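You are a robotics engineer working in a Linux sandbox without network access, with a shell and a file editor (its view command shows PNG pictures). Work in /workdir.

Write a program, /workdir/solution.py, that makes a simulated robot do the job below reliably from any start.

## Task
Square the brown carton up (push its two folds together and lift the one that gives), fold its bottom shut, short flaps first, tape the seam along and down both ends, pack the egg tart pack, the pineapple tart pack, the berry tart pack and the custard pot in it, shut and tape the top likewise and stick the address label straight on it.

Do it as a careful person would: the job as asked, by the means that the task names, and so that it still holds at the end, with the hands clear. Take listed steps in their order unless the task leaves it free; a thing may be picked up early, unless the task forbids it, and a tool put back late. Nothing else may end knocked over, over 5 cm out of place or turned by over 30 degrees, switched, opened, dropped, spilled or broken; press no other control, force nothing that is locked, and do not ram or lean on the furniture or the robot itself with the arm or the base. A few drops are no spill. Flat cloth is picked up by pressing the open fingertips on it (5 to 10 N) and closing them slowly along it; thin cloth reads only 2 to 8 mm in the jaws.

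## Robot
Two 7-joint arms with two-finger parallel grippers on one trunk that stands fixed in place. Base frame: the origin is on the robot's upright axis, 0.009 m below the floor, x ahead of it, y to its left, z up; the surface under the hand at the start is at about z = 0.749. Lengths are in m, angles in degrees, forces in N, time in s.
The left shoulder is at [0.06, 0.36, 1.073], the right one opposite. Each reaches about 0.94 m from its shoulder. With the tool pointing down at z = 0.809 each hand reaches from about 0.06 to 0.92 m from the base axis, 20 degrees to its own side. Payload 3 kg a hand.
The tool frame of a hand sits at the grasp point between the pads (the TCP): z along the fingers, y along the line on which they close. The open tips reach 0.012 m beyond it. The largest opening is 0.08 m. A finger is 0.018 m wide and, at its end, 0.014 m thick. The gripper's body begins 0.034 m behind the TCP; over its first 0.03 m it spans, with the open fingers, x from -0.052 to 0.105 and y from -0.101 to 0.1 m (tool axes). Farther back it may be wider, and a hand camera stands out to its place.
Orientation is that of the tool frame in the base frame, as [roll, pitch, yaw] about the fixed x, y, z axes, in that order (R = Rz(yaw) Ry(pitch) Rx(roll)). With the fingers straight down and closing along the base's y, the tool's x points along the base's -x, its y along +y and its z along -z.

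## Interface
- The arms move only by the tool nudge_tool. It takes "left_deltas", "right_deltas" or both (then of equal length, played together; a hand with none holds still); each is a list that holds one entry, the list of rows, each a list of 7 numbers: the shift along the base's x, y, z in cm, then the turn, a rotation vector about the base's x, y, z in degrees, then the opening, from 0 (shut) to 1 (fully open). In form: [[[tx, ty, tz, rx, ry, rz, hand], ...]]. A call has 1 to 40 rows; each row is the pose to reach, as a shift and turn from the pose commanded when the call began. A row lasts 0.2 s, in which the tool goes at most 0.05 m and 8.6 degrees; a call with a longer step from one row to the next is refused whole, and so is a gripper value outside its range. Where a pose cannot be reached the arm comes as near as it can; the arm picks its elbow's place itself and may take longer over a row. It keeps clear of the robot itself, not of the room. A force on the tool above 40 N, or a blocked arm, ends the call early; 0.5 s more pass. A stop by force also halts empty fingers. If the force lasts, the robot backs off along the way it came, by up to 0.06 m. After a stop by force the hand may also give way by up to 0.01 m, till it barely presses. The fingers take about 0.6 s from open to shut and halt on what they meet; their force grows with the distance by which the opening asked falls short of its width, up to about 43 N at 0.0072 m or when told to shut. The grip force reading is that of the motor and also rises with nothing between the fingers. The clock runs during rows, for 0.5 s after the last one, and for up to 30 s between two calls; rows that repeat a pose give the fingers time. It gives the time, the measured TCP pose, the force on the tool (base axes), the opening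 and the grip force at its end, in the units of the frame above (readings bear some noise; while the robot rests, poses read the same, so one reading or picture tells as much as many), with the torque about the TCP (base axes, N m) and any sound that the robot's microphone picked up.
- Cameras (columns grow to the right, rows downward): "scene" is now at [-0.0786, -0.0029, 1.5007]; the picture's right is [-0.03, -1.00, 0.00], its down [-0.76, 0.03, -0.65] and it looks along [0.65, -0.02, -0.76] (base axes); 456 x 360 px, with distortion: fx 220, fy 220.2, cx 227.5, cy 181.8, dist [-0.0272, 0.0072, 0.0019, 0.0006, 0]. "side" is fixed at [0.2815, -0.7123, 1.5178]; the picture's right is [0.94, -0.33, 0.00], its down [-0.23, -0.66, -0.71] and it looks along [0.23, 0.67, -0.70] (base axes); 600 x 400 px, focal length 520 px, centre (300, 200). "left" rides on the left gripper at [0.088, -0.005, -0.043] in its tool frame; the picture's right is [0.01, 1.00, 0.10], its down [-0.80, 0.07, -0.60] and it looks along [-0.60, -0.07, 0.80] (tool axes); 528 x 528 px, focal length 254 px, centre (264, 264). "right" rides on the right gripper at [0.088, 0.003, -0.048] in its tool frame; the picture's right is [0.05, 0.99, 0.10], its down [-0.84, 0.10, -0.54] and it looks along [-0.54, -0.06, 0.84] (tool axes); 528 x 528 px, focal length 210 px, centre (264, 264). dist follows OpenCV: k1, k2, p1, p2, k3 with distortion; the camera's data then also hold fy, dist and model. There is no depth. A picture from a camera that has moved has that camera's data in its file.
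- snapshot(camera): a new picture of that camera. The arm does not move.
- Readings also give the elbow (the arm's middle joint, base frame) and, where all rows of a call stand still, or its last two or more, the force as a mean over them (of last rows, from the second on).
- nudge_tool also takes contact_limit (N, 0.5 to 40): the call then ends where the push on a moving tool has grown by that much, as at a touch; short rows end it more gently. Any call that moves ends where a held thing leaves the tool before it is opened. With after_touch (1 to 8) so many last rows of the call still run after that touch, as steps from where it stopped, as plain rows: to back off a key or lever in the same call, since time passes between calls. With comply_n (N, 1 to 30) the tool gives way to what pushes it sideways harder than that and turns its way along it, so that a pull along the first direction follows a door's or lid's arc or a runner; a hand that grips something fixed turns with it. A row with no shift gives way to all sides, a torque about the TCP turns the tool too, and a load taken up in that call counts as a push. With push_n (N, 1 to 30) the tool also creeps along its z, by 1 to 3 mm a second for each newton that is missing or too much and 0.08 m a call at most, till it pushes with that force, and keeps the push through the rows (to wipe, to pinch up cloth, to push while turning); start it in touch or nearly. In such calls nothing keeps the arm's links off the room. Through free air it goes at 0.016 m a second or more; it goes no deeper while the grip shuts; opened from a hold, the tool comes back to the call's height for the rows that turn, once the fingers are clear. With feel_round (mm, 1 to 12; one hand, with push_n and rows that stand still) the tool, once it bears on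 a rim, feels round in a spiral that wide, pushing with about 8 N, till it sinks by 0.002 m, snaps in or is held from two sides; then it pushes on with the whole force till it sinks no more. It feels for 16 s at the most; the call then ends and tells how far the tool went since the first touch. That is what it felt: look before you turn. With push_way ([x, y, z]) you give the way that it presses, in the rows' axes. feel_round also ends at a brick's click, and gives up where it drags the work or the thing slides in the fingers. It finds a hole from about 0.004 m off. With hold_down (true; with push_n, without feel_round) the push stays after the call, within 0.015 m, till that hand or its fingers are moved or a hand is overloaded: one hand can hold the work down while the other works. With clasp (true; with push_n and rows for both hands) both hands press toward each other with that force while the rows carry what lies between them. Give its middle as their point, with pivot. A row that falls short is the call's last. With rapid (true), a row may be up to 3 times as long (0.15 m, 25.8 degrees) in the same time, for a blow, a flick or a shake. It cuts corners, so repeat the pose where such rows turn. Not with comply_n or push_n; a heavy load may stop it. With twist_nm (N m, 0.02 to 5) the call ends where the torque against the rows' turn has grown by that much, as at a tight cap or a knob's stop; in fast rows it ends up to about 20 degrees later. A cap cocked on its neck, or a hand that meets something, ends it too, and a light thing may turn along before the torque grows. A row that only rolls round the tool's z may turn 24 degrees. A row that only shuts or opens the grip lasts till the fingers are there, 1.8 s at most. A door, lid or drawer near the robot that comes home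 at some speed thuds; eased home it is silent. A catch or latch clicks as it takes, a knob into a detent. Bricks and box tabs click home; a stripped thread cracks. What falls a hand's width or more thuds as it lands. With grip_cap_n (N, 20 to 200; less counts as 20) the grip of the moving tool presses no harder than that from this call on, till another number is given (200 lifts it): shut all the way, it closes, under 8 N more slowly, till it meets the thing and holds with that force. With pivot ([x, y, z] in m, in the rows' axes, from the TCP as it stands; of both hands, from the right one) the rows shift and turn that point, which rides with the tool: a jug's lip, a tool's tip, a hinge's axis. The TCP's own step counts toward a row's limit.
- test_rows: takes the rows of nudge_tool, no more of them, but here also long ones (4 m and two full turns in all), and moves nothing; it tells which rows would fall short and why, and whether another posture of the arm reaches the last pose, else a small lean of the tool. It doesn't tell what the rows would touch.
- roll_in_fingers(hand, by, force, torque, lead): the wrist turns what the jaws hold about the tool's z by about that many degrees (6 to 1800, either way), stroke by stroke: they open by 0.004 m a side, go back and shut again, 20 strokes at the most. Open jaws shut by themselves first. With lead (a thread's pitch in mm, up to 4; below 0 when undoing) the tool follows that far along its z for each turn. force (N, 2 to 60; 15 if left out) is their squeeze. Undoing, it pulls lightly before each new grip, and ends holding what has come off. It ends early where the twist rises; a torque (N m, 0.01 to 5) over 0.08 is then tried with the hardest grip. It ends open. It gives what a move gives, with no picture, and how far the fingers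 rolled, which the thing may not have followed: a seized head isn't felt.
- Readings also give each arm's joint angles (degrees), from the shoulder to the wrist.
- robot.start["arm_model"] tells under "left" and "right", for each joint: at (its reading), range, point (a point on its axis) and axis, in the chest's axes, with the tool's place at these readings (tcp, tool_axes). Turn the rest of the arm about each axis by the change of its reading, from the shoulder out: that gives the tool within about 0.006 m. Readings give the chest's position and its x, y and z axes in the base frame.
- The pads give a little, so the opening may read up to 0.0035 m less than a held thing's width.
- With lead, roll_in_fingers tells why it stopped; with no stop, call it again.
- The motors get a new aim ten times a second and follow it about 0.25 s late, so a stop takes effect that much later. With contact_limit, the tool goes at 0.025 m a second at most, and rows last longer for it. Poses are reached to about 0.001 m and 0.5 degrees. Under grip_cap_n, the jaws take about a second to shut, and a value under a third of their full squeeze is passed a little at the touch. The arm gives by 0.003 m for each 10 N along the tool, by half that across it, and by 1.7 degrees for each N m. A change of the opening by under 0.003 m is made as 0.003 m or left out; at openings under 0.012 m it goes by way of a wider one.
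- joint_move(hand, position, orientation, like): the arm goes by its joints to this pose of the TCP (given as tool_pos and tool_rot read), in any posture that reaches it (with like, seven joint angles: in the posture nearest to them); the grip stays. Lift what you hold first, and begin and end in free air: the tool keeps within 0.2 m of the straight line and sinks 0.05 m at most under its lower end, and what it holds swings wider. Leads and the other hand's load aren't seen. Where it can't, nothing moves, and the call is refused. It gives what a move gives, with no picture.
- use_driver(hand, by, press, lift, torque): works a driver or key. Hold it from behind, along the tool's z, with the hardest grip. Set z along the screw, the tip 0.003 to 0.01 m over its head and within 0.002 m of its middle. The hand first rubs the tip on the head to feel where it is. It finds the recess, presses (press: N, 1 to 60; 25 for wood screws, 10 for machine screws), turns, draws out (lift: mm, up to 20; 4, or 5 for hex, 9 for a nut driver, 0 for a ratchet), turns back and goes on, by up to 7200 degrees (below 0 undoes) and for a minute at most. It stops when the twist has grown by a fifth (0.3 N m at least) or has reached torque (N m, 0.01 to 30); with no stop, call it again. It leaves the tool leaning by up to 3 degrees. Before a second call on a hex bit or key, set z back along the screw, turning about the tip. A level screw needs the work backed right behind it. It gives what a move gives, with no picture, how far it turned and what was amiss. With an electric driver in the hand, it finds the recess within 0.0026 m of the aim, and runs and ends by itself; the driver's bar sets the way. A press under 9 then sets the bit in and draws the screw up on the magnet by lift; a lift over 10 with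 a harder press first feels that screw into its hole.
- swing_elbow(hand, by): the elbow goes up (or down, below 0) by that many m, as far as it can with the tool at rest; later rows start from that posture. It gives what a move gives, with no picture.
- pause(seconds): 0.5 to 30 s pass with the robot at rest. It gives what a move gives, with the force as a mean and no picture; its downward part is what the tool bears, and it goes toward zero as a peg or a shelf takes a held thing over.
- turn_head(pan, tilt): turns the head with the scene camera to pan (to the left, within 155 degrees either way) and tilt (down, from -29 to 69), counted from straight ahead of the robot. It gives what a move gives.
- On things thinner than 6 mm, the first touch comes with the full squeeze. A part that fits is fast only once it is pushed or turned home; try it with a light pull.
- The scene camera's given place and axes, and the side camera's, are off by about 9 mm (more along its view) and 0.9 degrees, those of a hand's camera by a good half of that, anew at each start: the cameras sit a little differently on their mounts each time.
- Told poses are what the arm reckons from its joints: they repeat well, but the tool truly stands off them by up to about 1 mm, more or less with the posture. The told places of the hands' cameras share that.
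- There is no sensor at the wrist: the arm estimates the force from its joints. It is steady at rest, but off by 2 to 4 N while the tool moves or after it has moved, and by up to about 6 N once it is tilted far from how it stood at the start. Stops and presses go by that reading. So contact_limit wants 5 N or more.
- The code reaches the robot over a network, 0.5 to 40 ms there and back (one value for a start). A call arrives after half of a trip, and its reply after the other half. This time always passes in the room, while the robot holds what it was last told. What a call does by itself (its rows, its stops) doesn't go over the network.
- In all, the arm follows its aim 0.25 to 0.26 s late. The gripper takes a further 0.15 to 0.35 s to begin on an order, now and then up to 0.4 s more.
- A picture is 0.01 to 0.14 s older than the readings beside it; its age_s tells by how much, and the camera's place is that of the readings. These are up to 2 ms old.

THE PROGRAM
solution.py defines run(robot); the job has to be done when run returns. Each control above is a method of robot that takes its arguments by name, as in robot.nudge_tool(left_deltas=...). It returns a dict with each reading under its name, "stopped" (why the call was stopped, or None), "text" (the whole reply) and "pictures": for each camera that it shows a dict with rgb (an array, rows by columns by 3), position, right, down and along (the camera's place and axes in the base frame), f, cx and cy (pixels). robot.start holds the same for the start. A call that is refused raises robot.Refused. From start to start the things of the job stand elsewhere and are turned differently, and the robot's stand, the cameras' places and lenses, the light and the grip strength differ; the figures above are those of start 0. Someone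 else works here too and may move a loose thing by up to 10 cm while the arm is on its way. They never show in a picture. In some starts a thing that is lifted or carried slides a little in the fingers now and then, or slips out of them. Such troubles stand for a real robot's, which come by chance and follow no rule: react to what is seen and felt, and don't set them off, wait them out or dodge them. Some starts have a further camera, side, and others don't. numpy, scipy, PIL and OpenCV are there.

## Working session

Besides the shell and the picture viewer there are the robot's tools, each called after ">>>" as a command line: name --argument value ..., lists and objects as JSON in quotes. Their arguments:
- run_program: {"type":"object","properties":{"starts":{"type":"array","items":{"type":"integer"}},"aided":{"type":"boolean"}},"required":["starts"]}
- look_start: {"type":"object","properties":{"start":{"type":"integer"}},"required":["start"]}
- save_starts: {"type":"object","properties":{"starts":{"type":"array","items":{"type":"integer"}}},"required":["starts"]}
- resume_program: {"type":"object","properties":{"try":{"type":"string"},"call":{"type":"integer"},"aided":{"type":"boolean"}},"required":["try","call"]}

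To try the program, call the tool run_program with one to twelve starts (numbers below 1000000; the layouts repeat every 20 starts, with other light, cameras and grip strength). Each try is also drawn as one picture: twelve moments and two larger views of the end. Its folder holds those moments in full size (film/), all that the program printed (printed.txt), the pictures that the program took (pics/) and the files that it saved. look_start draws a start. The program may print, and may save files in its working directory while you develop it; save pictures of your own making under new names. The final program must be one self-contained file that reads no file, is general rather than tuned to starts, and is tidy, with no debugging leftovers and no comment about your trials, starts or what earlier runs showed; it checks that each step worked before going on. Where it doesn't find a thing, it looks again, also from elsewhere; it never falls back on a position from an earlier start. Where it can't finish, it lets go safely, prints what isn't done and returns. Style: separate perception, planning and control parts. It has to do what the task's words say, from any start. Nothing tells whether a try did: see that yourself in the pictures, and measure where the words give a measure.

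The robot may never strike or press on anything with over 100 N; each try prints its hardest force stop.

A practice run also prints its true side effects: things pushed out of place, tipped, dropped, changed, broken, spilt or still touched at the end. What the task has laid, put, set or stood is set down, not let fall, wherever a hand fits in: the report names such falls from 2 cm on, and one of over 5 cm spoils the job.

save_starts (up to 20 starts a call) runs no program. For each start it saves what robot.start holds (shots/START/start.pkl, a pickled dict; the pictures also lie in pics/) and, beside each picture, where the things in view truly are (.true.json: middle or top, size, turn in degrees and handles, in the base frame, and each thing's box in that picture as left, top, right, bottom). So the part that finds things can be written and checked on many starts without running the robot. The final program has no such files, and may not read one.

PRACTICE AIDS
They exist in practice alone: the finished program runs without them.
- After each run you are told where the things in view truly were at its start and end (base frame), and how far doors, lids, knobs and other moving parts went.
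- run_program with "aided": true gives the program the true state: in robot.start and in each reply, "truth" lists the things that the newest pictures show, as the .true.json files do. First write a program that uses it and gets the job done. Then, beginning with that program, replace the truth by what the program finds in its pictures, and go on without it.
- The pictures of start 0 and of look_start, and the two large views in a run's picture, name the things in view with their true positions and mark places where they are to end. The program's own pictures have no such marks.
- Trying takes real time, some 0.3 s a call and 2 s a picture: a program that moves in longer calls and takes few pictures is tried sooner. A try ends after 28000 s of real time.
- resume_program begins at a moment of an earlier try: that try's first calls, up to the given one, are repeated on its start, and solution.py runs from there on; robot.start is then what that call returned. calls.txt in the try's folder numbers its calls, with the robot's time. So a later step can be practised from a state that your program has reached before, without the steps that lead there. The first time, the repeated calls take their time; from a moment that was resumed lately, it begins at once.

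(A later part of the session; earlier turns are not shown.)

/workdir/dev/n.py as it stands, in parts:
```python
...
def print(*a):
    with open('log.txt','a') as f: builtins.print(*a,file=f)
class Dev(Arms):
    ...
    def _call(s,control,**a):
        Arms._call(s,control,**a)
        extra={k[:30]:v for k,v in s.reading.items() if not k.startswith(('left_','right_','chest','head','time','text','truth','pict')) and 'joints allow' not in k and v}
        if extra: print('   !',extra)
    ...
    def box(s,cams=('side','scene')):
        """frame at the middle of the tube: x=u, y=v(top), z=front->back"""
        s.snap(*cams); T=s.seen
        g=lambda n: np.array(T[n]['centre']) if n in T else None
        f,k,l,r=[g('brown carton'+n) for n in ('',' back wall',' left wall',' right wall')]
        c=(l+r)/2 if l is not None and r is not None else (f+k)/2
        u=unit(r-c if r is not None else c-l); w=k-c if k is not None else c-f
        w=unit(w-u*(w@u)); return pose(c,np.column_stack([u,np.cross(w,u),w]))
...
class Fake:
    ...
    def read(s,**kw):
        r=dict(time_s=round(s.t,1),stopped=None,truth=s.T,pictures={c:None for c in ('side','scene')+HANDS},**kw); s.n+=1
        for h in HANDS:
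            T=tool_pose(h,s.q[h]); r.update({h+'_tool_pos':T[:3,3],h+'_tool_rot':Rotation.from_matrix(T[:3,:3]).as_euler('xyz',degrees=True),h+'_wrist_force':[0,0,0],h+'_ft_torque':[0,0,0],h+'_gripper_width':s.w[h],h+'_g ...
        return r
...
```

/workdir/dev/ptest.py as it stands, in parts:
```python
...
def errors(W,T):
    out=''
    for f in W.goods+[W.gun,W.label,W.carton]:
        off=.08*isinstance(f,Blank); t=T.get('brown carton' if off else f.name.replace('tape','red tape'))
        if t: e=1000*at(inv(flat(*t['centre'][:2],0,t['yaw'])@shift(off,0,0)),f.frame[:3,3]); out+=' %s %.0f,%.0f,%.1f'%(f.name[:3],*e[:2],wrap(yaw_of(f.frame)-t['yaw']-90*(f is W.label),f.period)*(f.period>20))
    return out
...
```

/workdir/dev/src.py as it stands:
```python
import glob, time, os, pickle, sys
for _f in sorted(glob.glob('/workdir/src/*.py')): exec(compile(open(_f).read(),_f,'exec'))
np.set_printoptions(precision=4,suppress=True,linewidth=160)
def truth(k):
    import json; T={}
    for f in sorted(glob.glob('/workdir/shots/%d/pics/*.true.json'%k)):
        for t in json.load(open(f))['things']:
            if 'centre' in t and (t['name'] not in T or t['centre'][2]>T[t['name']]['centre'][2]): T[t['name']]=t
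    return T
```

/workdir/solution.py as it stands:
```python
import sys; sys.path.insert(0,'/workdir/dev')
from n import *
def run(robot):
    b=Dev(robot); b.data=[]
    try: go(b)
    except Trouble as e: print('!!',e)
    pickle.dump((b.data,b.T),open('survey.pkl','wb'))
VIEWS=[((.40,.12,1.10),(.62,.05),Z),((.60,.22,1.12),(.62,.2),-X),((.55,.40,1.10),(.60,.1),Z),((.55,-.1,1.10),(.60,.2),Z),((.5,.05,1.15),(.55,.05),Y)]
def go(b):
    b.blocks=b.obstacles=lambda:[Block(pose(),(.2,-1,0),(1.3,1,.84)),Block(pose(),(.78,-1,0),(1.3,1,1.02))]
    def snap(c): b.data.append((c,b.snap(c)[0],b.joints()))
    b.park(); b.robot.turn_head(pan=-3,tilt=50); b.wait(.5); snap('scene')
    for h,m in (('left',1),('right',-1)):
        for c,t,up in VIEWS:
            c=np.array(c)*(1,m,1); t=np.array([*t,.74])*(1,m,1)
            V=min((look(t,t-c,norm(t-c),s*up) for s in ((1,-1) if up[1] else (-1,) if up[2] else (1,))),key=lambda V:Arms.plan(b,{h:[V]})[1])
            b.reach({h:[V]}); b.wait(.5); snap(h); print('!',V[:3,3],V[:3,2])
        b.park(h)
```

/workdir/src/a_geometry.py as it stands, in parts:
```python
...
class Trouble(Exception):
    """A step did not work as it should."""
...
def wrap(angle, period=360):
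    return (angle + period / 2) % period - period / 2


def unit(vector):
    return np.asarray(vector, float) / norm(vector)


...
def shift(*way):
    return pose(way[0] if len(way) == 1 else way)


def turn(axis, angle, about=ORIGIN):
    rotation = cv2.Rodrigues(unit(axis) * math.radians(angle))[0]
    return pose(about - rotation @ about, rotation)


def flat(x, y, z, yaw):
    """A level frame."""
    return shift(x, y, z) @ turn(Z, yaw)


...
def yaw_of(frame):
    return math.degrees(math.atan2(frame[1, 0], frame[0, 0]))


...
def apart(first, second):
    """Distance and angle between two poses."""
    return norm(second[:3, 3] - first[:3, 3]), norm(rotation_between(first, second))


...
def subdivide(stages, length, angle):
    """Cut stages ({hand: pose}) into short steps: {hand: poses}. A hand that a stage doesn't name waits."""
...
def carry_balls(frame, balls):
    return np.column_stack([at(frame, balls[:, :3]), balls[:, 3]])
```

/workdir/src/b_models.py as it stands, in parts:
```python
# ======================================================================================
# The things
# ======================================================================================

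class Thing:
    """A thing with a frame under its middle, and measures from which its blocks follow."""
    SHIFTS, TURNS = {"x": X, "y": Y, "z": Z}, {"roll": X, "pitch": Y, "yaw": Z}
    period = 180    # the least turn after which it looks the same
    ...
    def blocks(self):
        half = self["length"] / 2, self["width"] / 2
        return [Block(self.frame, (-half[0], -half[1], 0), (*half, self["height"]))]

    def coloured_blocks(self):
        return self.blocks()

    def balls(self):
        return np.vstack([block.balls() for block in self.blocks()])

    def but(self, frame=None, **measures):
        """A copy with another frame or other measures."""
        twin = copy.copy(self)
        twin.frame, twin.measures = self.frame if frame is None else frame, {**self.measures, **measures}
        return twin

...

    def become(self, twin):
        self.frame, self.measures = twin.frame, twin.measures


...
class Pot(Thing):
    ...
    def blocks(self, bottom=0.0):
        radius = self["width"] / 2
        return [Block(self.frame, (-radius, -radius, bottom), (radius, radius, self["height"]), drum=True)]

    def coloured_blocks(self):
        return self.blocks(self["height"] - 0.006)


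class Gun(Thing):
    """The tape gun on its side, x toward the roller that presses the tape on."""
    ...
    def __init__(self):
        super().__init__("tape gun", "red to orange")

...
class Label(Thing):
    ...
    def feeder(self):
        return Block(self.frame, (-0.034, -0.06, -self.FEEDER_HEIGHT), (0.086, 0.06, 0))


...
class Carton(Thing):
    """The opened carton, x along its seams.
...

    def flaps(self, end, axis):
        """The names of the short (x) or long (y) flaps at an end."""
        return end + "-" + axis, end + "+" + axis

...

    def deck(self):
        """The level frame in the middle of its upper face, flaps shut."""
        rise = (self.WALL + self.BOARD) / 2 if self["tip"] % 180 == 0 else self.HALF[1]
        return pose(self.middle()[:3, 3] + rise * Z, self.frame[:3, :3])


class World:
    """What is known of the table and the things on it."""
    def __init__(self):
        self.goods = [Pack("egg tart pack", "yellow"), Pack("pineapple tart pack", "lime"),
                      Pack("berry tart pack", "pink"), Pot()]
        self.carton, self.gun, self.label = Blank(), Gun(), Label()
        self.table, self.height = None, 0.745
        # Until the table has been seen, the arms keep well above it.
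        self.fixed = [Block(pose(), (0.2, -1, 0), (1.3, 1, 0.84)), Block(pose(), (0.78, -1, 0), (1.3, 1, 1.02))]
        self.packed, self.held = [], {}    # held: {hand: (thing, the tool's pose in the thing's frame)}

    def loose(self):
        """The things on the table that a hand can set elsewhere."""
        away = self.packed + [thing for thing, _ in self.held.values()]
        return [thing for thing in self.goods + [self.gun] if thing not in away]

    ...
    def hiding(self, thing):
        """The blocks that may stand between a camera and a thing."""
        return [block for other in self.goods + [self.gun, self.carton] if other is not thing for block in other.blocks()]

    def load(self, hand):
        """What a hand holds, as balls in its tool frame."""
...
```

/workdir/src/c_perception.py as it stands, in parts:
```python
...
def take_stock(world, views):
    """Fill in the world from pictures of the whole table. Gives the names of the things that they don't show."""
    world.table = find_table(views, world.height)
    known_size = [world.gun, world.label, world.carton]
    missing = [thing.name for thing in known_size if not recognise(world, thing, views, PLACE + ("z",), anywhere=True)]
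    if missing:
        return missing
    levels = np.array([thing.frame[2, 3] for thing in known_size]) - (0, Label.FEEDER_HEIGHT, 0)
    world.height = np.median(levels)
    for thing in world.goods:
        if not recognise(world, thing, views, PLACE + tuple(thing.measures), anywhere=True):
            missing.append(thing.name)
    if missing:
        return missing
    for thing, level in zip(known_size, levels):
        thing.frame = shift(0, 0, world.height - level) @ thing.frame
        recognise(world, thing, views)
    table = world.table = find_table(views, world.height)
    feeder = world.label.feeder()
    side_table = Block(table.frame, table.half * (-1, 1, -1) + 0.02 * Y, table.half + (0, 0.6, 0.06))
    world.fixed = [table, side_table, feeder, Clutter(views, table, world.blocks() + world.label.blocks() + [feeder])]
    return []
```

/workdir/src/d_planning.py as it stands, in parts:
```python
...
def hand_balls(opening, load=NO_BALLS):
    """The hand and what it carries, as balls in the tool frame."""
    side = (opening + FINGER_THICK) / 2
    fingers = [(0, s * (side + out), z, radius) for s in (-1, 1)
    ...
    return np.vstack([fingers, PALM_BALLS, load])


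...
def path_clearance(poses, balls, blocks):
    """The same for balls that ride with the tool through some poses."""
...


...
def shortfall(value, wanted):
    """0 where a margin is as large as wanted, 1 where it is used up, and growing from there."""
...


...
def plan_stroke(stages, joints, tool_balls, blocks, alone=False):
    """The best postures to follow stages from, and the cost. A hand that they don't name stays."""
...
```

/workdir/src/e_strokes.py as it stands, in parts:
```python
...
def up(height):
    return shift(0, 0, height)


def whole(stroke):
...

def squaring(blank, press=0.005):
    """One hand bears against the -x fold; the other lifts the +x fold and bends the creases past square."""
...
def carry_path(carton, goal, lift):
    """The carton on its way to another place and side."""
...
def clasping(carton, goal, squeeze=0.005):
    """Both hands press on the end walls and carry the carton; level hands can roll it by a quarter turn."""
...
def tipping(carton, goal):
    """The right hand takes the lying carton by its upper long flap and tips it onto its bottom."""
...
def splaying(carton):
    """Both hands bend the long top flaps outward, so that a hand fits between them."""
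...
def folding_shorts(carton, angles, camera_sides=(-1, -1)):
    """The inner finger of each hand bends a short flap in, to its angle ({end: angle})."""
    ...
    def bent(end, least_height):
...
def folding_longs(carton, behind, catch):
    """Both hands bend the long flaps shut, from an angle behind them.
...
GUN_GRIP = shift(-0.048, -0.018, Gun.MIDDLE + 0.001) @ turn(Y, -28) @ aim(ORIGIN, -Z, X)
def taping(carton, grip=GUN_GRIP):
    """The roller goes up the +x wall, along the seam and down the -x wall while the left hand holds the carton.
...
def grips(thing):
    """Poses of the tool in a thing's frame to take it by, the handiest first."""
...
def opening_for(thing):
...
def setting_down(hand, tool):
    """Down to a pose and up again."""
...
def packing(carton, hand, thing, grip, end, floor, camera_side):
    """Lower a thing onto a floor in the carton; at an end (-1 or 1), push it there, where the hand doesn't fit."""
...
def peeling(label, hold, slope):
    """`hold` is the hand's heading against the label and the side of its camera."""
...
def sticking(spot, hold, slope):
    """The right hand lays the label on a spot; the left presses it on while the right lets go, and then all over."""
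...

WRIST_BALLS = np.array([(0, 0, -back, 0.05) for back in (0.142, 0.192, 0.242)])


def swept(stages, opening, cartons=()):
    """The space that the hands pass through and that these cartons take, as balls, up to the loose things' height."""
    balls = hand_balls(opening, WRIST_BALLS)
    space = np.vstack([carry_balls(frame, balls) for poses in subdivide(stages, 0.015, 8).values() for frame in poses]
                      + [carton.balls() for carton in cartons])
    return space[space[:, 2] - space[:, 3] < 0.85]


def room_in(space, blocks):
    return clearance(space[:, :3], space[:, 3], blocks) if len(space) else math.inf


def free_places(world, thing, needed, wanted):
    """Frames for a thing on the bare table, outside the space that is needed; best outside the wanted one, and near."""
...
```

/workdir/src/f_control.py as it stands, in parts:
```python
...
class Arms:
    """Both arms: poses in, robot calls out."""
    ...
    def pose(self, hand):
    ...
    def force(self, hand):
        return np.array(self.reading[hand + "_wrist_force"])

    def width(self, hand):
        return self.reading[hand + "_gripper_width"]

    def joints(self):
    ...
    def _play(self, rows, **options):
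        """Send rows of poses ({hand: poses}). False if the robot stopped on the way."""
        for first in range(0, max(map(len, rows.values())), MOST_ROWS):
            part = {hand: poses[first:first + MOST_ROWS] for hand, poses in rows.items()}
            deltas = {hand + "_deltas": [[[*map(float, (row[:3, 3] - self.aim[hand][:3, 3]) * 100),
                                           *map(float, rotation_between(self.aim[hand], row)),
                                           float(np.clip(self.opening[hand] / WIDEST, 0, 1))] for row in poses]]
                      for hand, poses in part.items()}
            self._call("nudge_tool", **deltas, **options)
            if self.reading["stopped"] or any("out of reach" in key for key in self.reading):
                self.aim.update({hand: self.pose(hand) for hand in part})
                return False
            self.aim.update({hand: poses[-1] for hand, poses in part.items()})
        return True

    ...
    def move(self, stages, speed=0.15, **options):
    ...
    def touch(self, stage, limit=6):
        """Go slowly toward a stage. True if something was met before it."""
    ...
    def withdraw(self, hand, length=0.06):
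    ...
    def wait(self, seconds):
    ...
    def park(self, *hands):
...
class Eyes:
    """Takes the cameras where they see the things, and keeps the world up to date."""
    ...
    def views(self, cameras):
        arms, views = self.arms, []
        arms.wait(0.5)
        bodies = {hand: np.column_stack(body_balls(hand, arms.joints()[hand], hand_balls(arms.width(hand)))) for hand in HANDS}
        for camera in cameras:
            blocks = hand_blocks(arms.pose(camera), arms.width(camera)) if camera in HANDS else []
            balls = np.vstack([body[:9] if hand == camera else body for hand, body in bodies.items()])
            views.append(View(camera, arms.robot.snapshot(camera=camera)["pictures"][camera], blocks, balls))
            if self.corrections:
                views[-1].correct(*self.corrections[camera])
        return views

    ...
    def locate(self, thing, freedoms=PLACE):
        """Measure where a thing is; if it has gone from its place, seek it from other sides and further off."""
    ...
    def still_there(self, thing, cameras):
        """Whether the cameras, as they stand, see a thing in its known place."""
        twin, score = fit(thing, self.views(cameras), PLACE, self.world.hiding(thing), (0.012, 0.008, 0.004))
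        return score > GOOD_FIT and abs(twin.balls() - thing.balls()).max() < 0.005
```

```bash
cd /workdir && python3 - <<'E'
p='/workdir/src/e_strokes.py'; s=open(p).read()
a=s.index("WRIST_BALLS = "); tail=s[a:]; s=s[:a]
open(p,'w').write(s)
a=tail.index("def swept"); b=tail.index("def room_in")
tail='''# ======================================================================================
# Planning: where to work, how to take hold, and where to set things aside
# ======================================================================================

WORK_PLACE = flat(0.548, -0.078, 0, -64)    # the middle of the region in which both arms reach all round a carton
AT_REST = dict.fromkeys(HANDS, PARKED)
'''+tail[:a]+'''def swept(stroke, tool_balls, cartons=()):
    """The space near the table that the hands pass through and that these cartons take, as balls."""
    space = np.vstack([carry_balls(frame, np.vstack([tool_balls[hand], WRIST_BALLS]))
                       for hand, poses in subdivide(whole(stroke), 0.015, 8).items() for frame in poses]
                      + [carton.balls() for carton in cartons])
    return space[space[:, 2] - space[:, 3] < 1.03]


'''+tail[b:]+'''def hands_with(opening, load=NO_BALLS):
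    return {"left": hand_balls(opening), "right": hand_balls(opening, load)}


def difficulty(stroke, tool_balls, obstacles, cartons=()):
    """How hard a stroke is to reach, and to keep clear of the obstacles on the table (under 1 is feasible)."""
    tightness = shortfall(room_in(swept(stroke, tool_balls, cartons), obstacles[1:]), 0.02)
    return tightness if tightness >= 1 else max(tightness, plan_stroke(whole(stroke), AT_REST, tool_balls, obstacles)[1])


def lying_place(frame):
    """Where the carton lies before it is tipped onto its bottom in this frame."""
    return frame @ shift(0, 0.05, 0)


def demands(frame):
    """The strokes that need most reach and room at a work place: (stroke, tool balls, cartons)."""
    tube, with_gun = Carton().but(frame), hands_with(0.03, Gun().but(inv(GUN_GRIP)).balls())
    taped = tube.but(tip=-180).bent("bottom", x=90, y=90)
    lying, upright = taped.but(lying_place(frame), tip=-270), taped.but(tip=-360).bent("top", y=-60)
    yield taping(taped), with_gun, []
    yield taping(upright), with_gun, [upright]
    for stroke_of, start, goal in ((clasping, tube, tube.but(tip=-180)), (clasping, taped, lying),
                                   (tipping, lying, taped.but(tip=-360))):
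        yield stroke_of(start, goal), hands_with(0.04), carry_path(start, goal, 0)[::3]
    yield splaying(upright), hands_with(0.06), []
    yield folding_longs(upright, -62, True), hands_with(0.02), []


def choose_work_place(world):
    """The carton's frame for the work on it."""
    def cost(frame):
        return max(difficulty(stroke, balls, world.fixed + world.label.blocks(), cartons)
                   for stroke, balls, cartons in demands(frame))

    rated = []
    for x, y in sorted(itertools.product((0, 0.015, -0.015), (0, -0.02, 0.02, -0.04)), key=norm):
        frame = up(world.height) @ WORK_PLACE @ shift(x, y, 0)
        rated.append((cost(frame), frame))
        if rated[-1][0] < 0.7:
            break
    return min(rated, key=lambda option: option[0])[1]


def choose_grip(world, thing, joints):
    """The hand, grip and opening with which a thing is best taken."""
    options, candidates = [], grips(thing)
    for (rank, grip), opening in itertools.product(enumerate(candidates), opening_for(thing) - np.array([0, 0.006])):
        way_up, balls = [up(height) @ thing.frame @ grip for height in (0, 0.015, 0.04, 0.09)], hand_balls(opening, WRIST_BALLS)
        if path_clearance(way_up, balls, world.fixed[1:] + world.carton.blocks()) > 0:
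            crowding = min(shortfall(path_clearance(way_up, balls, world.obstacles(thing)[1:]) + 0.002, 0.008), 2)
            options.append((crowding + 0.6 * rank / len(candidates) + 30 * (opening_for(thing) - opening), grip, opening))
    best = 9, None
    for cost, grip, opening in sorted(options, key=lambda option: option[0]):
        for hand in ["right"] if thing is world.gun else HANDS:
            if cost < best[0]:
                stages = whole(setting_down(hand, thing.frame @ grip))
                reach = plan_stroke(stages, joints, hands_with(opening), world.obstacles(), alone=True)[1]
                if reach < 0.9 and cost + reach < best[0]:
                    best = cost + reach, (hand, grip, opening)
    if best[1] is None:
        raise Trouble("no hand can get at the " + thing.name)
    return best[1]


def label_spot(carton, heading):
    """On the near long flap, the label's long side along the seam."""
    return carton.deck() @ shift(0, -0.037, 0) @ turn(Z, 0 if heading > 0 else 180)


def choose_label_hold(world, carton):
    """The hold on the label, and the hand's slope at the feeder, with the carton standing so; or None."""
    obstacles = [block for block in world.fixed if block is not world.feeder]
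    for limit, square, slope, side, camera_side in itertools.product((0.5, 0.9), (90, 75, 60), (28, 42), (1, -1), (-1, 1)):
        hold = side * square, side * camera_side
        peel = peeling(world.label, hold, slope)
        if (room_in(swept(peel, {"right": PALM_BALLS}), [world.feeder]) > 0.004
                and difficulty(peel, hands_with(0.04), obstacles + carton.blocks()) < limit
                and difficulty(sticking(label_spot(carton, hold[0]), hold, 10), hands_with(0.03), obstacles) < limit):
            return hold, slope
    return None


def choose_label_place(world, gun_at_home):
    """The shut carton, turned so that the label can be laid on it, and clear of the place where the gun belongs."""
    gun_space = np.vstack([gun_at_home.balls(), swept(setting_down("right", gun_at_home.frame @ GUN_GRIP), hands_with(0.05))])
    options = []
    for x, y, yaw in itertools.product((0.56, 0.52, 0.6, 0.48), (-0.05, -0.01, 0.03, 0.07), (-22, -10, -34)):
        goal = world.carton.but(flat(x, y, world.height, yaw))
        if room_in(gun_space, goal.blocks()) > 0.012:
            options.append((norm([x - 0.56, y + 0.04, (yaw + 22) / 400]), goal))
    for _, goal in sorted(options, key=lambda option: option[0]):
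        if (difficulty(clasping(world.carton, goal), hands_with(0.06), world.fixed, carry_path(world.carton, goal, 0)) < 0.7
                and choose_label_hold(world, goal)):
            return goal
    raise Trouble("there is no place to label the carton in")


'''
open('/workdir/src/e_ways.py','w').write(tail)
p='/workdir/src/b_models.py'; s=open(p).read()
a=s.index("    def flaps(self"); b=s.index("    def deck(self")
s=s[:a]+'''    def bent(self, end, **angles):
        """A copy with the short (x) or long (y) flaps at an end bent to an angle."""
        return self.but(**{end + sign + axis: angle for axis, angle in angles.items() for sign in "+-"})

    def upper_end(self):
        return "bottom" if self["tip"] == -180 else "top"

'''+s[b:]
s=s.replace("self.table, self.height = None, 0.745","self.table, self.feeder, self.height = None, None, 0.745")
open(p,'w').write(s)
p='/workdir/src/c_perception.py'; s=open(p).read()
s=s.replace("    feeder = world.label.feeder()","    feeder = world.feeder = world.label.feeder()")
open(p,'w').write(s)
E
cd dev; python3 -c "import src"
```

```text
(no output)
```

```bash
cd /workdir && cat > src/g_job.py <<'E'
# ======================================================================================
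# The job
# ======================================================================================

ATTEMPTS = 4


def expect(condition, complaint):
    if not condition:
        raise Trouble(complaint)


class Worker:
    """What all steps share: making room, going to a thing, taking it and setting it down."""

    def __init__(self, robot):
        self.world = World()
        self.arms = Arms(robot, self.world)
        self.eyes = Eyes(self.arms, self.world)
        self.work_space = NO_BALLS

    def make_room(self, space, but_for=None):
        """Set the loose things that lie in a space aside."""
        for thing in self.world.loose():
            if thing is not but_for and room_in(space, thing.blocks()) < 0.003:
                self.take(thing)
                self.set_down(thing, free_places(self.world, thing, space, self.work_space))

    def approach(self, thing, stroke, openings):
        """Go to the start of a stroke on a thing, and see from there that it has not been moved meanwhile."""
        hands = sorted({hand for stage in whole(stroke) for hand in stage})
        self.arms.grip(openings)
        self.arms.reach(whole(stroke))
        if not self.eyes.still_there(thing, hands + ["scene"] * (thing is self.world.carton)):
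            planned = thing.but()
            self.eyes.locate(thing)
            expect(thing.offset_from(planned) < 0.003, "the %s is no longer where it was" % thing.name)
            self.arms.grip(openings)
            self.arms.reach(whole(stroke))

    def begin(self, stroke, left, right, cartons=()):
        """Make room for a stroke on the carton and go to its start, with the hands opened so far."""
        self.make_room(swept(stroke, hands_with(max(left, right)), cartons))
        self.approach(self.world.carton, stroke, {"left": left, "right": right})

    def hand_with(self, thing):
        return next((hand for hand, held in self.world.held.items() if held[0] is thing), None)

    def take(self, thing):
        if self.hand_with(thing):
            return
        arms, (hand, grip, opening) = self.arms, choose_grip(self.world, thing, self.arms.joints())
        stroke = setting_down(hand, thing.frame @ grip)
        self.approach(thing, stroke, {hand: opening})
        arms.move(stroke["near"], 0.12)
        expect(not arms.touch(*stroke["down"], limit=10), "the hand met something on its way to the " + thing.name)
        arms.grip({hand: 0}, grip_cap_n=20)
        if abs(arms.width(hand) - thing["width"]) > 0.008:
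            arms.grip({hand: opening})
            raise Trouble("the fingers missed the " + thing.name)
        self.world.held[hand] = thing, grip
        arms.move(stroke["leave"], 0.1)
        expect(arms.width(hand) > thing["width"] / 2, "the %s has slipped out" % thing.name)

    def release(self, hand, opening):
        self.arms.grip({hand: opening})
        return self.world.held.pop(hand)[0]

    def set_down(self, thing, frames):
        """Set a held thing down in the first of these frames that the hand can get to."""
        arms, world, hand = self.arms, self.world, self.hand_with(thing)
        for frame in frames:
            stroke = setting_down(hand, up(-0.002) @ frame @ world.held[hand][1])
            if (room_in(swept(stroke, hands_with(opening_for(thing))), world.obstacles()[1:]) > 0.002
                    and arms.plan(whole(stroke), alone=True)[1] < 0.9):
                arms.reach(whole(stroke))
                arms.move(stroke["near"], 0.1)
                arms.touch(*stroke["down"])
                self.release(hand, opening_for(thing)).frame = frame
                arms.move(stroke["leave"])
                if not recognise(world, thing, self.eyes.views([hand])):
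                    self.eyes.locate(thing)
                return
        raise Trouble("there is no place for the " + thing.name)

    def recover(self):
        """After a trouble: hands off the work, and see where things are now."""
        arms, world = self.arms, self.world
        for hand, (thing, _) in list(world.held.items()):
            if thing is not world.label and arms.width(hand) < thing["width"] / 2:
                del world.held[hand]
                thing.frame = flat(*thing.frame[:2, 3], world.height, yaw_of(thing.frame))
        for hand in HANDS:
            if path_clearance([arms.pose(hand)], arms.balls()[hand], world.obstacles()) < 0.03:
                arms.withdraw(hand)
        if world.feeder:
            views = self.eyes.locate(world.carton)
            for thing in world.loose():
                if not recognise(world, thing, views):
                    self.eyes.locate(thing)

    def let_go(self):
        """Set down what the hands hold, and take them out of the way."""
        for thing, _ in list(self.world.held.values()):
            if thing is not self.world.label:
                self.set_down(thing, free_places(self.world, thing, NO_BALLS, NO_BALLS))
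        self.arms.park()


class Job(Worker):
    """The steps of the job. Each can be taken up again after a trouble."""

    def __init__(self, robot):
        super().__init__(robot)
        self.work_place = self.gun_at_home = self.gun_place = self.label_hold = None

    def steps(self):
        shut = [("fold the short flaps at the %s", self.fold_shorts), ("fold the long flaps at the %s", self.fold_longs),
                ("tape the %s", self.tape), ("lay the gun down after taping the %s", self.lay_gun_down)]
        return [("find the things", self.survey), ("square the carton up", self.square),
                ("bring the carton between the arms", self.centre), ("turn the carton bottom up", self.turn_bottom_up),
                *((name % "bottom", step) for name, step in shut),
                ("lay the carton on its side", self.lay_on_side), ("stand the carton up", self.stand_up),
                ("spread the top flaps", self.splay),
                *(("pack item %d of 4" % (number + 1), self.pack_next) for number in range(4)),
                *((name % "top", step) for name, step in shut),
                ("turn the carton for the label", self.turn_for_label), ("stick the label on", self.label),
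                ("put the gun back", self.return_gun)]

    def survey(self):
        self.eyes.survey()
        self.gun_at_home, self.work_place = self.world.gun.but(), choose_work_place(self.world)
        self.work_space = np.vstack([swept(*demand) for demand in demands(self.work_place)])

    def squeeze(self):
        """The force with which the hands press the carton between them."""
        return (self.arms.force("right") - self.arms.force("left")) @ unit(
            (self.arms.pose("right") - self.arms.pose("left"))[:3, 3]) / 2

    def see_carton(self, expected, *measures):
        """Find the carton, which ought to be like this now, and measure it."""
        self.world.carton = expected
        self.eyes.locate(expected, PLACE + measures)
        return np.array([expected[measure] for measure in measures])

    def square(self):
        arms, blank = self.arms, self.world.carton
        stroke = squaring(blank)
        _, lifter = stroke["near"][0]
        self.begin(stroke, 0.05, 0.05)
        arms.move(stroke["near"][:-1])
        arms.move(stroke["near"][-1:], 0.04, settle=2)
        slack, unloaded = self.squeeze(), arms.force(lifter)[2]
        arms.move(stroke["lift"], 0.025, settle=2)
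        if self.squeeze() - slack > 18:
            arms.move((stroke["near"] + stroke["lift"])[::-1], 0.05)
            blank.frame = blank.frame @ turn(Z, 180)
            raise Trouble("this fold does not give")
        arms.move(stroke["raise"], 0.05, settle=2)
        for press in (0.006, 0.007, 0.008):
            if arms.force(lifter)[2] - unloaded < 15:
                stroke = squaring(blank, press)
                arms.move(stroke["raise"][-1:], settle=2)
        arms.move(stroke["make way"][:1], 0.05)
        arms.move(stroke["make way"][1:], 0.2)
        arms.move(stroke["bend"], 0.05)
        arms.wait(3)
        arms.move(stroke["leave"], 0.06)
        middle = at(blank.frame, 0.052, 0, 0)
        skew, = self.see_carton(Carton().but(flat(*middle, wrap(yaw_of(blank.frame) + 90, 180) - 90)), "skew")

    def carry(self, frame, tip):
        """Clasp the carton between both hands and bring it into a frame, rolled to `tip`."""
        arms, carton = self.arms, self.world.carton
        goal, opening = carton.but(frame, tip=tip), 0.06 if tip == carton["tip"] else 0.04
        stroke = clasping(carton, goal)
        self.begin(stroke, opening, opening, carry_path(carton, goal, 0))
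        arms.move(stroke["near"], 0.08, settle=2)
        slack, wanted = self.squeeze(), 16 if self.world.packed else 11
        for squeeze in np.arange(0.002, 0.013, 0.0015):
            stroke = clasping(carton, goal, squeeze)
            arms.move(stroke["squeeze"], 0.03, settle=2)
            if self.squeeze() - slack > wanted:
                break
        else:
            raise Trouble("the hands do not feel the carton")
        arms.move(stroke["carry"], 0.1, turning=25)
        arms.move(stroke["lower"], 0.04)
        self.world.carton = goal
        arms.move(stroke["leave"], 0.08)
        self.see_carton(goal)

    def centre(self):
        distance, angle = apart(self.world.carton.frame, self.work_place)
        if distance > 0.02 or angle > 5:
            self.carry(self.work_place, self.world.carton["tip"])

    def turn_bottom_up(self):
        if self.world.carton["tip"] != -180:
            self.centre()
            self.carry(self.work_place, -180)

    def lay_on_side(self):
        if self.world.carton["tip"] != -270:
            self.centre()
            self.carry(lying_place(self.work_place), -270)

    def stand_up(self):
        arms, carton = self.arms, self.world.carton
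        goal = carton.but(self.work_place, tip=-360)
        stroke = tipping(carton, goal)
        self.begin(stroke, WIDEST, 0.03, carry_path(carton, goal, 0))
        arms.move(stroke["near"], 0.06)
        arms.grip({"right": 0}, grip_cap_n=20)
        arms.move(stroke["tip"], 0.1, turning=25)
        arms.grip({"right": 0.02})
        arms.move(stroke["leave"])
        self.see_carton(goal)

    def splay(self):
        arms, splayed = self.arms, self.world.carton.bent("top", y=-50)
        stroke = splaying(splayed)
        self.begin(stroke, 0.06, 0.06)
        arms.move(stroke["near"] + stroke["bend"], 0.06)
        arms.wait(6)
        arms.move(stroke["leave"], 0.08)
        self.see_carton(splayed, "top+y", "top-y")

    def pack_next(self):
        """The first two goods go to the ends of the carton, the others one on the other between them."""
        arms, world, count = self.arms, self.world, len(self.world.packed)
        order = list(world.goods)
        if Carton.BOARD + order[2]["height"] + order[3]["height"] > 0.1:
            order.insert(1, order.pop())
        thing, end = order[count], (-1, 1, 0, 0)[count]
        floor = Carton.BOARD + (order[2]["height"] if count == 3 else 0)
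        self.take(thing)
        hand = self.hand_with(thing)
        stroke = min((packing(world.carton, hand, *world.held[hand], end, floor, side) for side in (1, -1)),
                     key=lambda option: arms.plan(whole(option), alone=True)[1])
        self.approach(world.carton, stroke, {})
        expect(arms.width(hand) > thing["width"] / 2, "the %s has slipped out" % thing.name)
        arms.move(stroke["near"], 0.1)
        arms.touch(*stroke["down"])
        world.packed.append(self.release(hand, thing["width"] + 0.01))
        arms.move(stroke["clear"], 0.08)
        if end:
            arms.grip({hand: 0})
            arms.move(stroke["behind"], 0.08)
            arms.move(stroke["push"], 0.03, turning=15)
            for opening in (0.025, 0.048, 0.068, 0.05):
                arms.grip({hand: opening})
        arms.move(stroke["leave"])
        thing.frame = world.carton.frame @ flat(end * (0.056 + thing["width"] / 2), 0, floor + abs(end) * Carton.BOARD, 90)
        recognise(world, thing, self.eyes.views([hand]))
        self.see_carton(world.carton)

    def fold_shorts(self):
        """Bend the short flaps in as far as the carton's content allows, so that they spring back less."""
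        arms, world, carton = self.arms, self.world, self.world.carton
        angles = {-1: 150, 1: 150}
        for end, thing in zip(angles, world.packed):
            angles[end] = np.interp(thing["height"], (0.035, 0.056, 0.065), (124, 112, 105))
        stroke = min((folding_shorts(carton, angles, sides) for sides in itertools.product((-1, 1), repeat=2)),
                     key=lambda option: arms.plan(whole(option))[1])
        self.begin(stroke, WIDEST, WIDEST)
        arms.move(stroke["near"], 0.1)
        arms.move(stroke["bend"], 0.045)
        arms.wait(7)
        arms.move(stroke["leave"], 0.07)
        self.see_carton(carton.bent(carton.upper_end(), x=0.58 * min(angles.values())))

    def fold_longs(self):
        arms, carton, catch = self.arms, self.world.carton, bool(self.world.packed)
        end = carton.upper_end()
        stroke = folding_longs(carton, min(carton[end + "+y"], carton[end + "-y"]) - 12, catch)
        self.begin(stroke, 0, WIDEST * catch)
        if catch:
            arms.move(stroke["near"] + stroke["first"], 0.06)
            arms.grip({"right": 0})
        arms.move(stroke["half"], 0.06)
        arms.move(stroke["bend"], 0.04)
        arms.wait(6)
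        arms.move(stroke["leave"], 0.08)
        self.see_carton(carton.bent(end, x=85, y=52), end + "+y", end + "-y")

    def roll_tape(self, stages, speed):
        """How often tape was heard to come off the roll along the stages."""
        self.arms.sounds.clear()
        self.arms.move(stages, speed)
        return self.arms.sounds.count("rip")

    def tape(self):
        arms, world, carton = self.arms, self.world, self.world.carton
        stroke, end = taping(carton), carton.upper_end()
        if not self.hand_with(world.gun):
            self.make_room(swept(stroke, hands_with(0.068, Gun().but(inv(GUN_GRIP)).balls())), world.gun)
            self.gun_place = world.gun.frame
            self.take(world.gun)
        self.approach(carton, stroke, {"left": 0.068})
        arms.move(stroke["hold"], 0.05)
        arms.move(stroke["near"], 0.1)
        self.roll_tape(stroke["first end"], 0.03)
        self.roll_tape(stroke["tack"], 0.03)
        world.carton = carton.bent(end, x=90, y=90)
        arms.move(stroke["make way"], 0.2)
        self.roll_tape(stroke["seam"], 0.05)
        arms.opening["left"] = 0.02
        arms.move(stroke["come back"], 0.2)
        arms.move(stroke["hold again"], 0.04)
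        self.roll_tape(stroke["last end"], 0.03)
        for stage in stroke["cut"]:
            self.roll_tape([stage], 0.05)
            if "snap" in arms.sounds:
                break
        arms.move(stroke["leave"], 0.1)
        self.see_carton(world.carton)

    def lay_gun_down(self):
        gun = self.world.gun
        if self.hand_with(gun):
            own_place = [self.gun_place] * int(room_in(self.work_space, gun.but(self.gun_place).blocks()) > 0.005)
            self.set_down(gun, own_place + free_places(self.world, gun, NO_BALLS, self.work_space) + [self.gun_place])

    def turn_for_label(self):
        goal = choose_label_place(self.world, self.gun_at_home)
        if goal.offset_from(self.world.carton) > 0.01:
            self.carry(goal.frame, goal["tip"])

    def peel_label(self):
        arms, world = self.arms, self.world
        choice = choose_label_hold(world, world.carton)
        expect(choice, "the hand cannot get at the label")
        self.label_hold, stroke = choice[0], peeling(world.label, *choice)
        self.make_room(swept(stroke, hands_with(0.04)))
        self.approach(world.label, stroke, {"right": 0.04})
        arms.move(stroke["near"], 0.1)
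        arms.move(stroke["pinch"], 0.04)
        arms.grip({"right": 0})
        world.held["right"] = world.label, inv(world.label.frame) @ arms.pose("right")
        arms.move(stroke["peel"], 0.03)

    def label(self):
        arms, world = self.arms, self.world
        if not self.hand_with(world.label):
            self.eyes.locate(world.label)
            self.peel_label()
        spot = label_spot(world.carton, self.label_hold[0])
        stroke = sticking(spot, self.label_hold, 10)
        self.begin(stroke, 0.03, 0)
        arms.move(stroke["lay"], 0.04)
        arms.move(stroke["near"], 0.1)
        arms.move(stroke["pin"], 0.03)
        self.release("right", 0.012).frame = spot
        arms.move(stroke["let go"], 0.02)
        arms.move(stroke["leave"], 0.1)
        arms.move(stroke["rub"], 0.06)
        self.eyes.locate(world.label)

    def return_gun(self):
        gun = self.world.gun
        if self.hand_with(gun) or gun.offset_from(self.gun_at_home) > 0.02:
            self.take(gun)
            self.set_down(gun, [self.gun_at_home.frame])

    def attempt(self, step):
        for attempts_left in reversed(range(ATTEMPTS)):
            try:
                return step()
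            except Trouble as trouble:
                print("Trouble: %s." % trouble)
                self.recover()
                if not attempts_left:
                    raise


def run(robot):
    job = Job(robot)
    to_do = job.steps()
    try:
        while to_do:
            job.attempt(to_do[0][1])
            del to_do[0]
    except Trouble as trouble:
        print("Giving up: %s. Not done: %s." % (trouble, "; ".join(name for name, _ in to_do)))
    try:
        job.let_go()
    except Trouble as trouble:
        print("The hands could not be cleared: %s." % trouble)
E
cat > dev/run.py <<'E'
"""dev wrapper: logs, state pickles, truth comparison"""
import sys; sys.path.insert(0,'/workdir/dev')
import src
from src import *
import traceback, copyreg
def log(*a):
    with open('log.txt','a') as f: print(*a,file=f)
class Spy:
    def __init__(s,robot): s.r=robot; s.start=robot.start; s.Refused=robot.Refused; s.n=0; s.T={}; s.seen={}; s.t=robot.start['time_s']
    def __getattr__(s,name):
        def call(**a):
            s.n+=1; r=getattr(s.r,name)(**a); s.t=r.get('time_s',s.t)
            if name not in('snapshot',): s.seen={}
            for t in r.get('truth',[]): s.T[t['name']]=s.seen[t['name']]=t
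            if name=='nudge_tool' or r.get('stopped') or r.get('heard') or a.get('seconds',0)>1:
                fr=[f for f in traceback.extract_stack() if 'g_job' in f.filename]; line=fr[-1].line.replace('arms.','').replace('stroke','').replace('self.','').replace('"','')[:34] if fr else ''
                ex={k[:28]:v for k,v in r.items() if not k.startswith(('left_','right_','chest','head','time','text','truth','pict')) and 'joints allow' not in k and v}
                ang=' '.join(''.join(w[0] if w!='back' else 'k' for w in n.split()[2:])+'%.0f'%t['now'] for n,t in sorted(s.seen.items()) if abs(t.get('now',0))>2 and abs(t.get('now',0)-90)>2 and n.split()[-2:] not in (['back','wall'],['right','wall']))
                log('  .%d'%s.n,line,*['%s%s w%.1f'%(h[0].upper(),np.round(r[h+'_wrist_force']).astype(int).tolist(),1000*r[h+'_gripper_width']) for h in HANDS if h+'_deltas' in a or name!='nudge_tool'],ang,'!'+str(ex) if ex else '')
            return r
        return call
def true_frame(T,thing):
    g=lambda n: np.array(T[n]['centre']) if n in T else None
    if isinstance(thing,Carton):
        f,k,l,r=[g('brown carton'+n) for n in ('',' back wall',' left wall',' right wall')]
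        c=(l+r)/2 if l is not None and r is not None else (f+k)/2 if f is not None and k is not None else None
        return None if c is None or 'brown carton' not in T else flat(*c,math.degrees(math.atan2(*(r-l)[1::-1])) if l is not None and r is not None else T['brown carton']['yaw'])
    t=T.get('brown carton' if isinstance(thing,Blank) else thing.name.replace('tape','red tape'))
    return t and flat(*t['centre'],t.get('yaw',0)+90*isinstance(thing,Label))@shift(.08*isinstance(thing,Blank),0,0)
def err(T,thing):
    F=true_frame(T,thing)
    if F is None: return 'no truth'
    return 'err %.1f,%.1f,%.1f'%(*1000*at(inv(F),thing.frame[:3,3])[:2],wrap(yaw_of(thing.frame)-yaw_of(F),thing.period)*(thing.period>20))
def instrument(spy,job):
    scores=[]; f0,r0,v0,s0,p0,u0=src.fit,src.recognise,Eyes.views,Eyes.still_there,Arms.reach,Arms.plan
    def fit(*a,**k): r=f0(*a,**k); scores.append(r); return r
    def dump(tag,thing,views,free):
        pickle.dump(dict(thing=thing.but(),free=free,others=job.world.hiding(thing),T=dict(spy.T),corr=job.eyes.corrections,views=[{k:v for k,v in w.__dict__.items() if k in('camera','rgb','lens','told','covered')} for w in views]),open('%s_%04d.pkl'%(tag,spy.n),'wb'))
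    def recognise(world,thing,views,freedoms=PLACE,anywhere=False):
        if len(views)<5: dump('look',thing,views,freedoms)
        scores.clear(); before=thing.but(); ok=r0(world,thing,views,freedoms,anywhere)
        if len(views)<5 or not ok: log(' see#%d'%spy.n,thing.name[:9],''.join(v.camera[0] for v in views),*['%.2f'%r[1] for r in scores],'moved %.0f'%(1000*thing.offset_from(before)),err(spy.T,thing),*['%s=%.3g'%(m,thing[m]) for m in freedoms if m in thing.measures],'' if ok else '! FAILED')
        return ok
    def still(self,thing,cameras):
        V=[]; self.views=lambda c:(V.extend(v0(self,c)),V)[1]; ok=s0(self,thing,cameras); del self.views; dump('still',thing,V,PLACE)
        log(' still#%d'%spy.n,thing.name[:9],'%.2f'%scores[-1][1],'off %.0f'%(1000*scores[-1][0].offset_from(thing)),err(spy.T,thing),'' if ok else '! NO'); return ok
    last=[0]
    def plan(self,stages,alone=False):
        r=u0(self,stages,alone)
        if not alone: last[0]=r[1]
        return r
    def reach(self,stages):
        try: p0(self,stages)
        finally:
            if last[0]>.55: log(' reach cost %.2f'%last[0])
    src.fit,src.recognise,Eyes.still_there,Arms.reach,Arms.plan=fit,recognise,still,reach,plan
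    src.print=lambda *a:(log('!!',*a),print(*a))
def save(job,spy,i):
    r=job.arms.robot; job.arms.robot=None; rd=job.arms.reading; job.arms.reading={k:v for k,v in rd.items() if k!='pictures'}
    pickle.dump((job,spy.n,spy.T),open('state_%02d.pkl'%i,'wb')); job.arms.robot=r; job.arms.reading=rd
def main(robot,first=0,last=99,state=None,attempts=2):
    spy=Spy(robot); job=Job(spy); t0=time.time(); src.ATTEMPTS=attempts
    if state:
        job,spy.n,spy.T=pickle.load(open('/workdir/runs/%s/state_%02d.pkl'%(state,first),'rb')); job.arms.robot=spy
    instrument(spy,job)
    for i,(name,step) in enumerate(job.steps()):
        if first<=i<=last:
            log('== %d %s @%d t%.0f (%ds)'%(i,name,spy.n,spy.t,time.time()-t0))
            try: job.attempt(step)
            except Trouble as e: log('!!! gave up',e); print('gave up at',i,name); save(job,spy,99); return
            except Exception: log('!!!',traceback.format_exc()[-900:]); print('crash at',i); save(job,spy,99); return
            if i==0:
                W=job.world; log(' h %.4f'%W.height,'(%.4f)'%(spy.T['brown carton']['centre'][2]-.002) if spy.T else '','work',job.work_place[:2,3],*[t.name[:3]+err(spy.T,t)[3:] for t in W.goods+[W.gun,W.label,W.carton]])
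            save(job,spy,i+1)
    if last>50: job.let_go()
    log('== end @%d t%.0f (%ds)'%(spy.n,spy.t,time.time()-t0))
E
cat > dev/go <<'E'
#!/bin/bash
# dev/go first last [state_run] : write the dev stub
printf "import sys; sys.path.insert(0,'/workdir/dev')\nimport run as dev\ndef run(robot): dev.main(robot,%s,%s,%s,%s)\n" $1 $2 "$([ -n "$3" ] && echo "'$3'" || echo None)" ${4:-2} > /workdir/solution.py
cd /workdir/dev && python3 -c "import run" && mkdir -p /workdir/bak && cat /workdir/src/*.py > /workdir/bak/$(ls /workdir/runs | tail -1 | cut -c1-3)_next.py
E
chmod +x dev/go
python3 - <<'E'
p='/workdir/src/b_models.py'; s=open(p).read()
s=s.replace('''    def become(self, twin):''','''    def offset_from(self, twin):
        """How far any part of the thing lies from where a copy's frame would put it."""
        corners = np.vstack([block.corners() for block in self.blocks()])
        return norm(at(twin.frame @ inv(self.frame), corners) - corners, axis=1).max()

    def become(self, twin):''')
s=s.replace('super().__init__("tape gun", "red to orange")','super().__init__("tape gun", "red to orange", width=0.022)')
s=s.replace('''    def coloured_blocks(self):
        return self.blocks(self["height"] - 0.006)
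''','''    def coloured_blocks(self):
        return self.blocks(self["height"] - 0.006)

    def offset_from(self, twin):
        return apart(self.frame, twin.frame)[0]
''')
open(p,'w').write(s)
p='/workdir/src/f_control.py'; s=open(p).read()
s=s.replace("abs(twin.balls() - thing.balls()).max() < 0.005","twin.offset_from(thing) < 0.006")
open(p,'w').write(s)
E
dev/go 0 3
```

```text
(no output)
```

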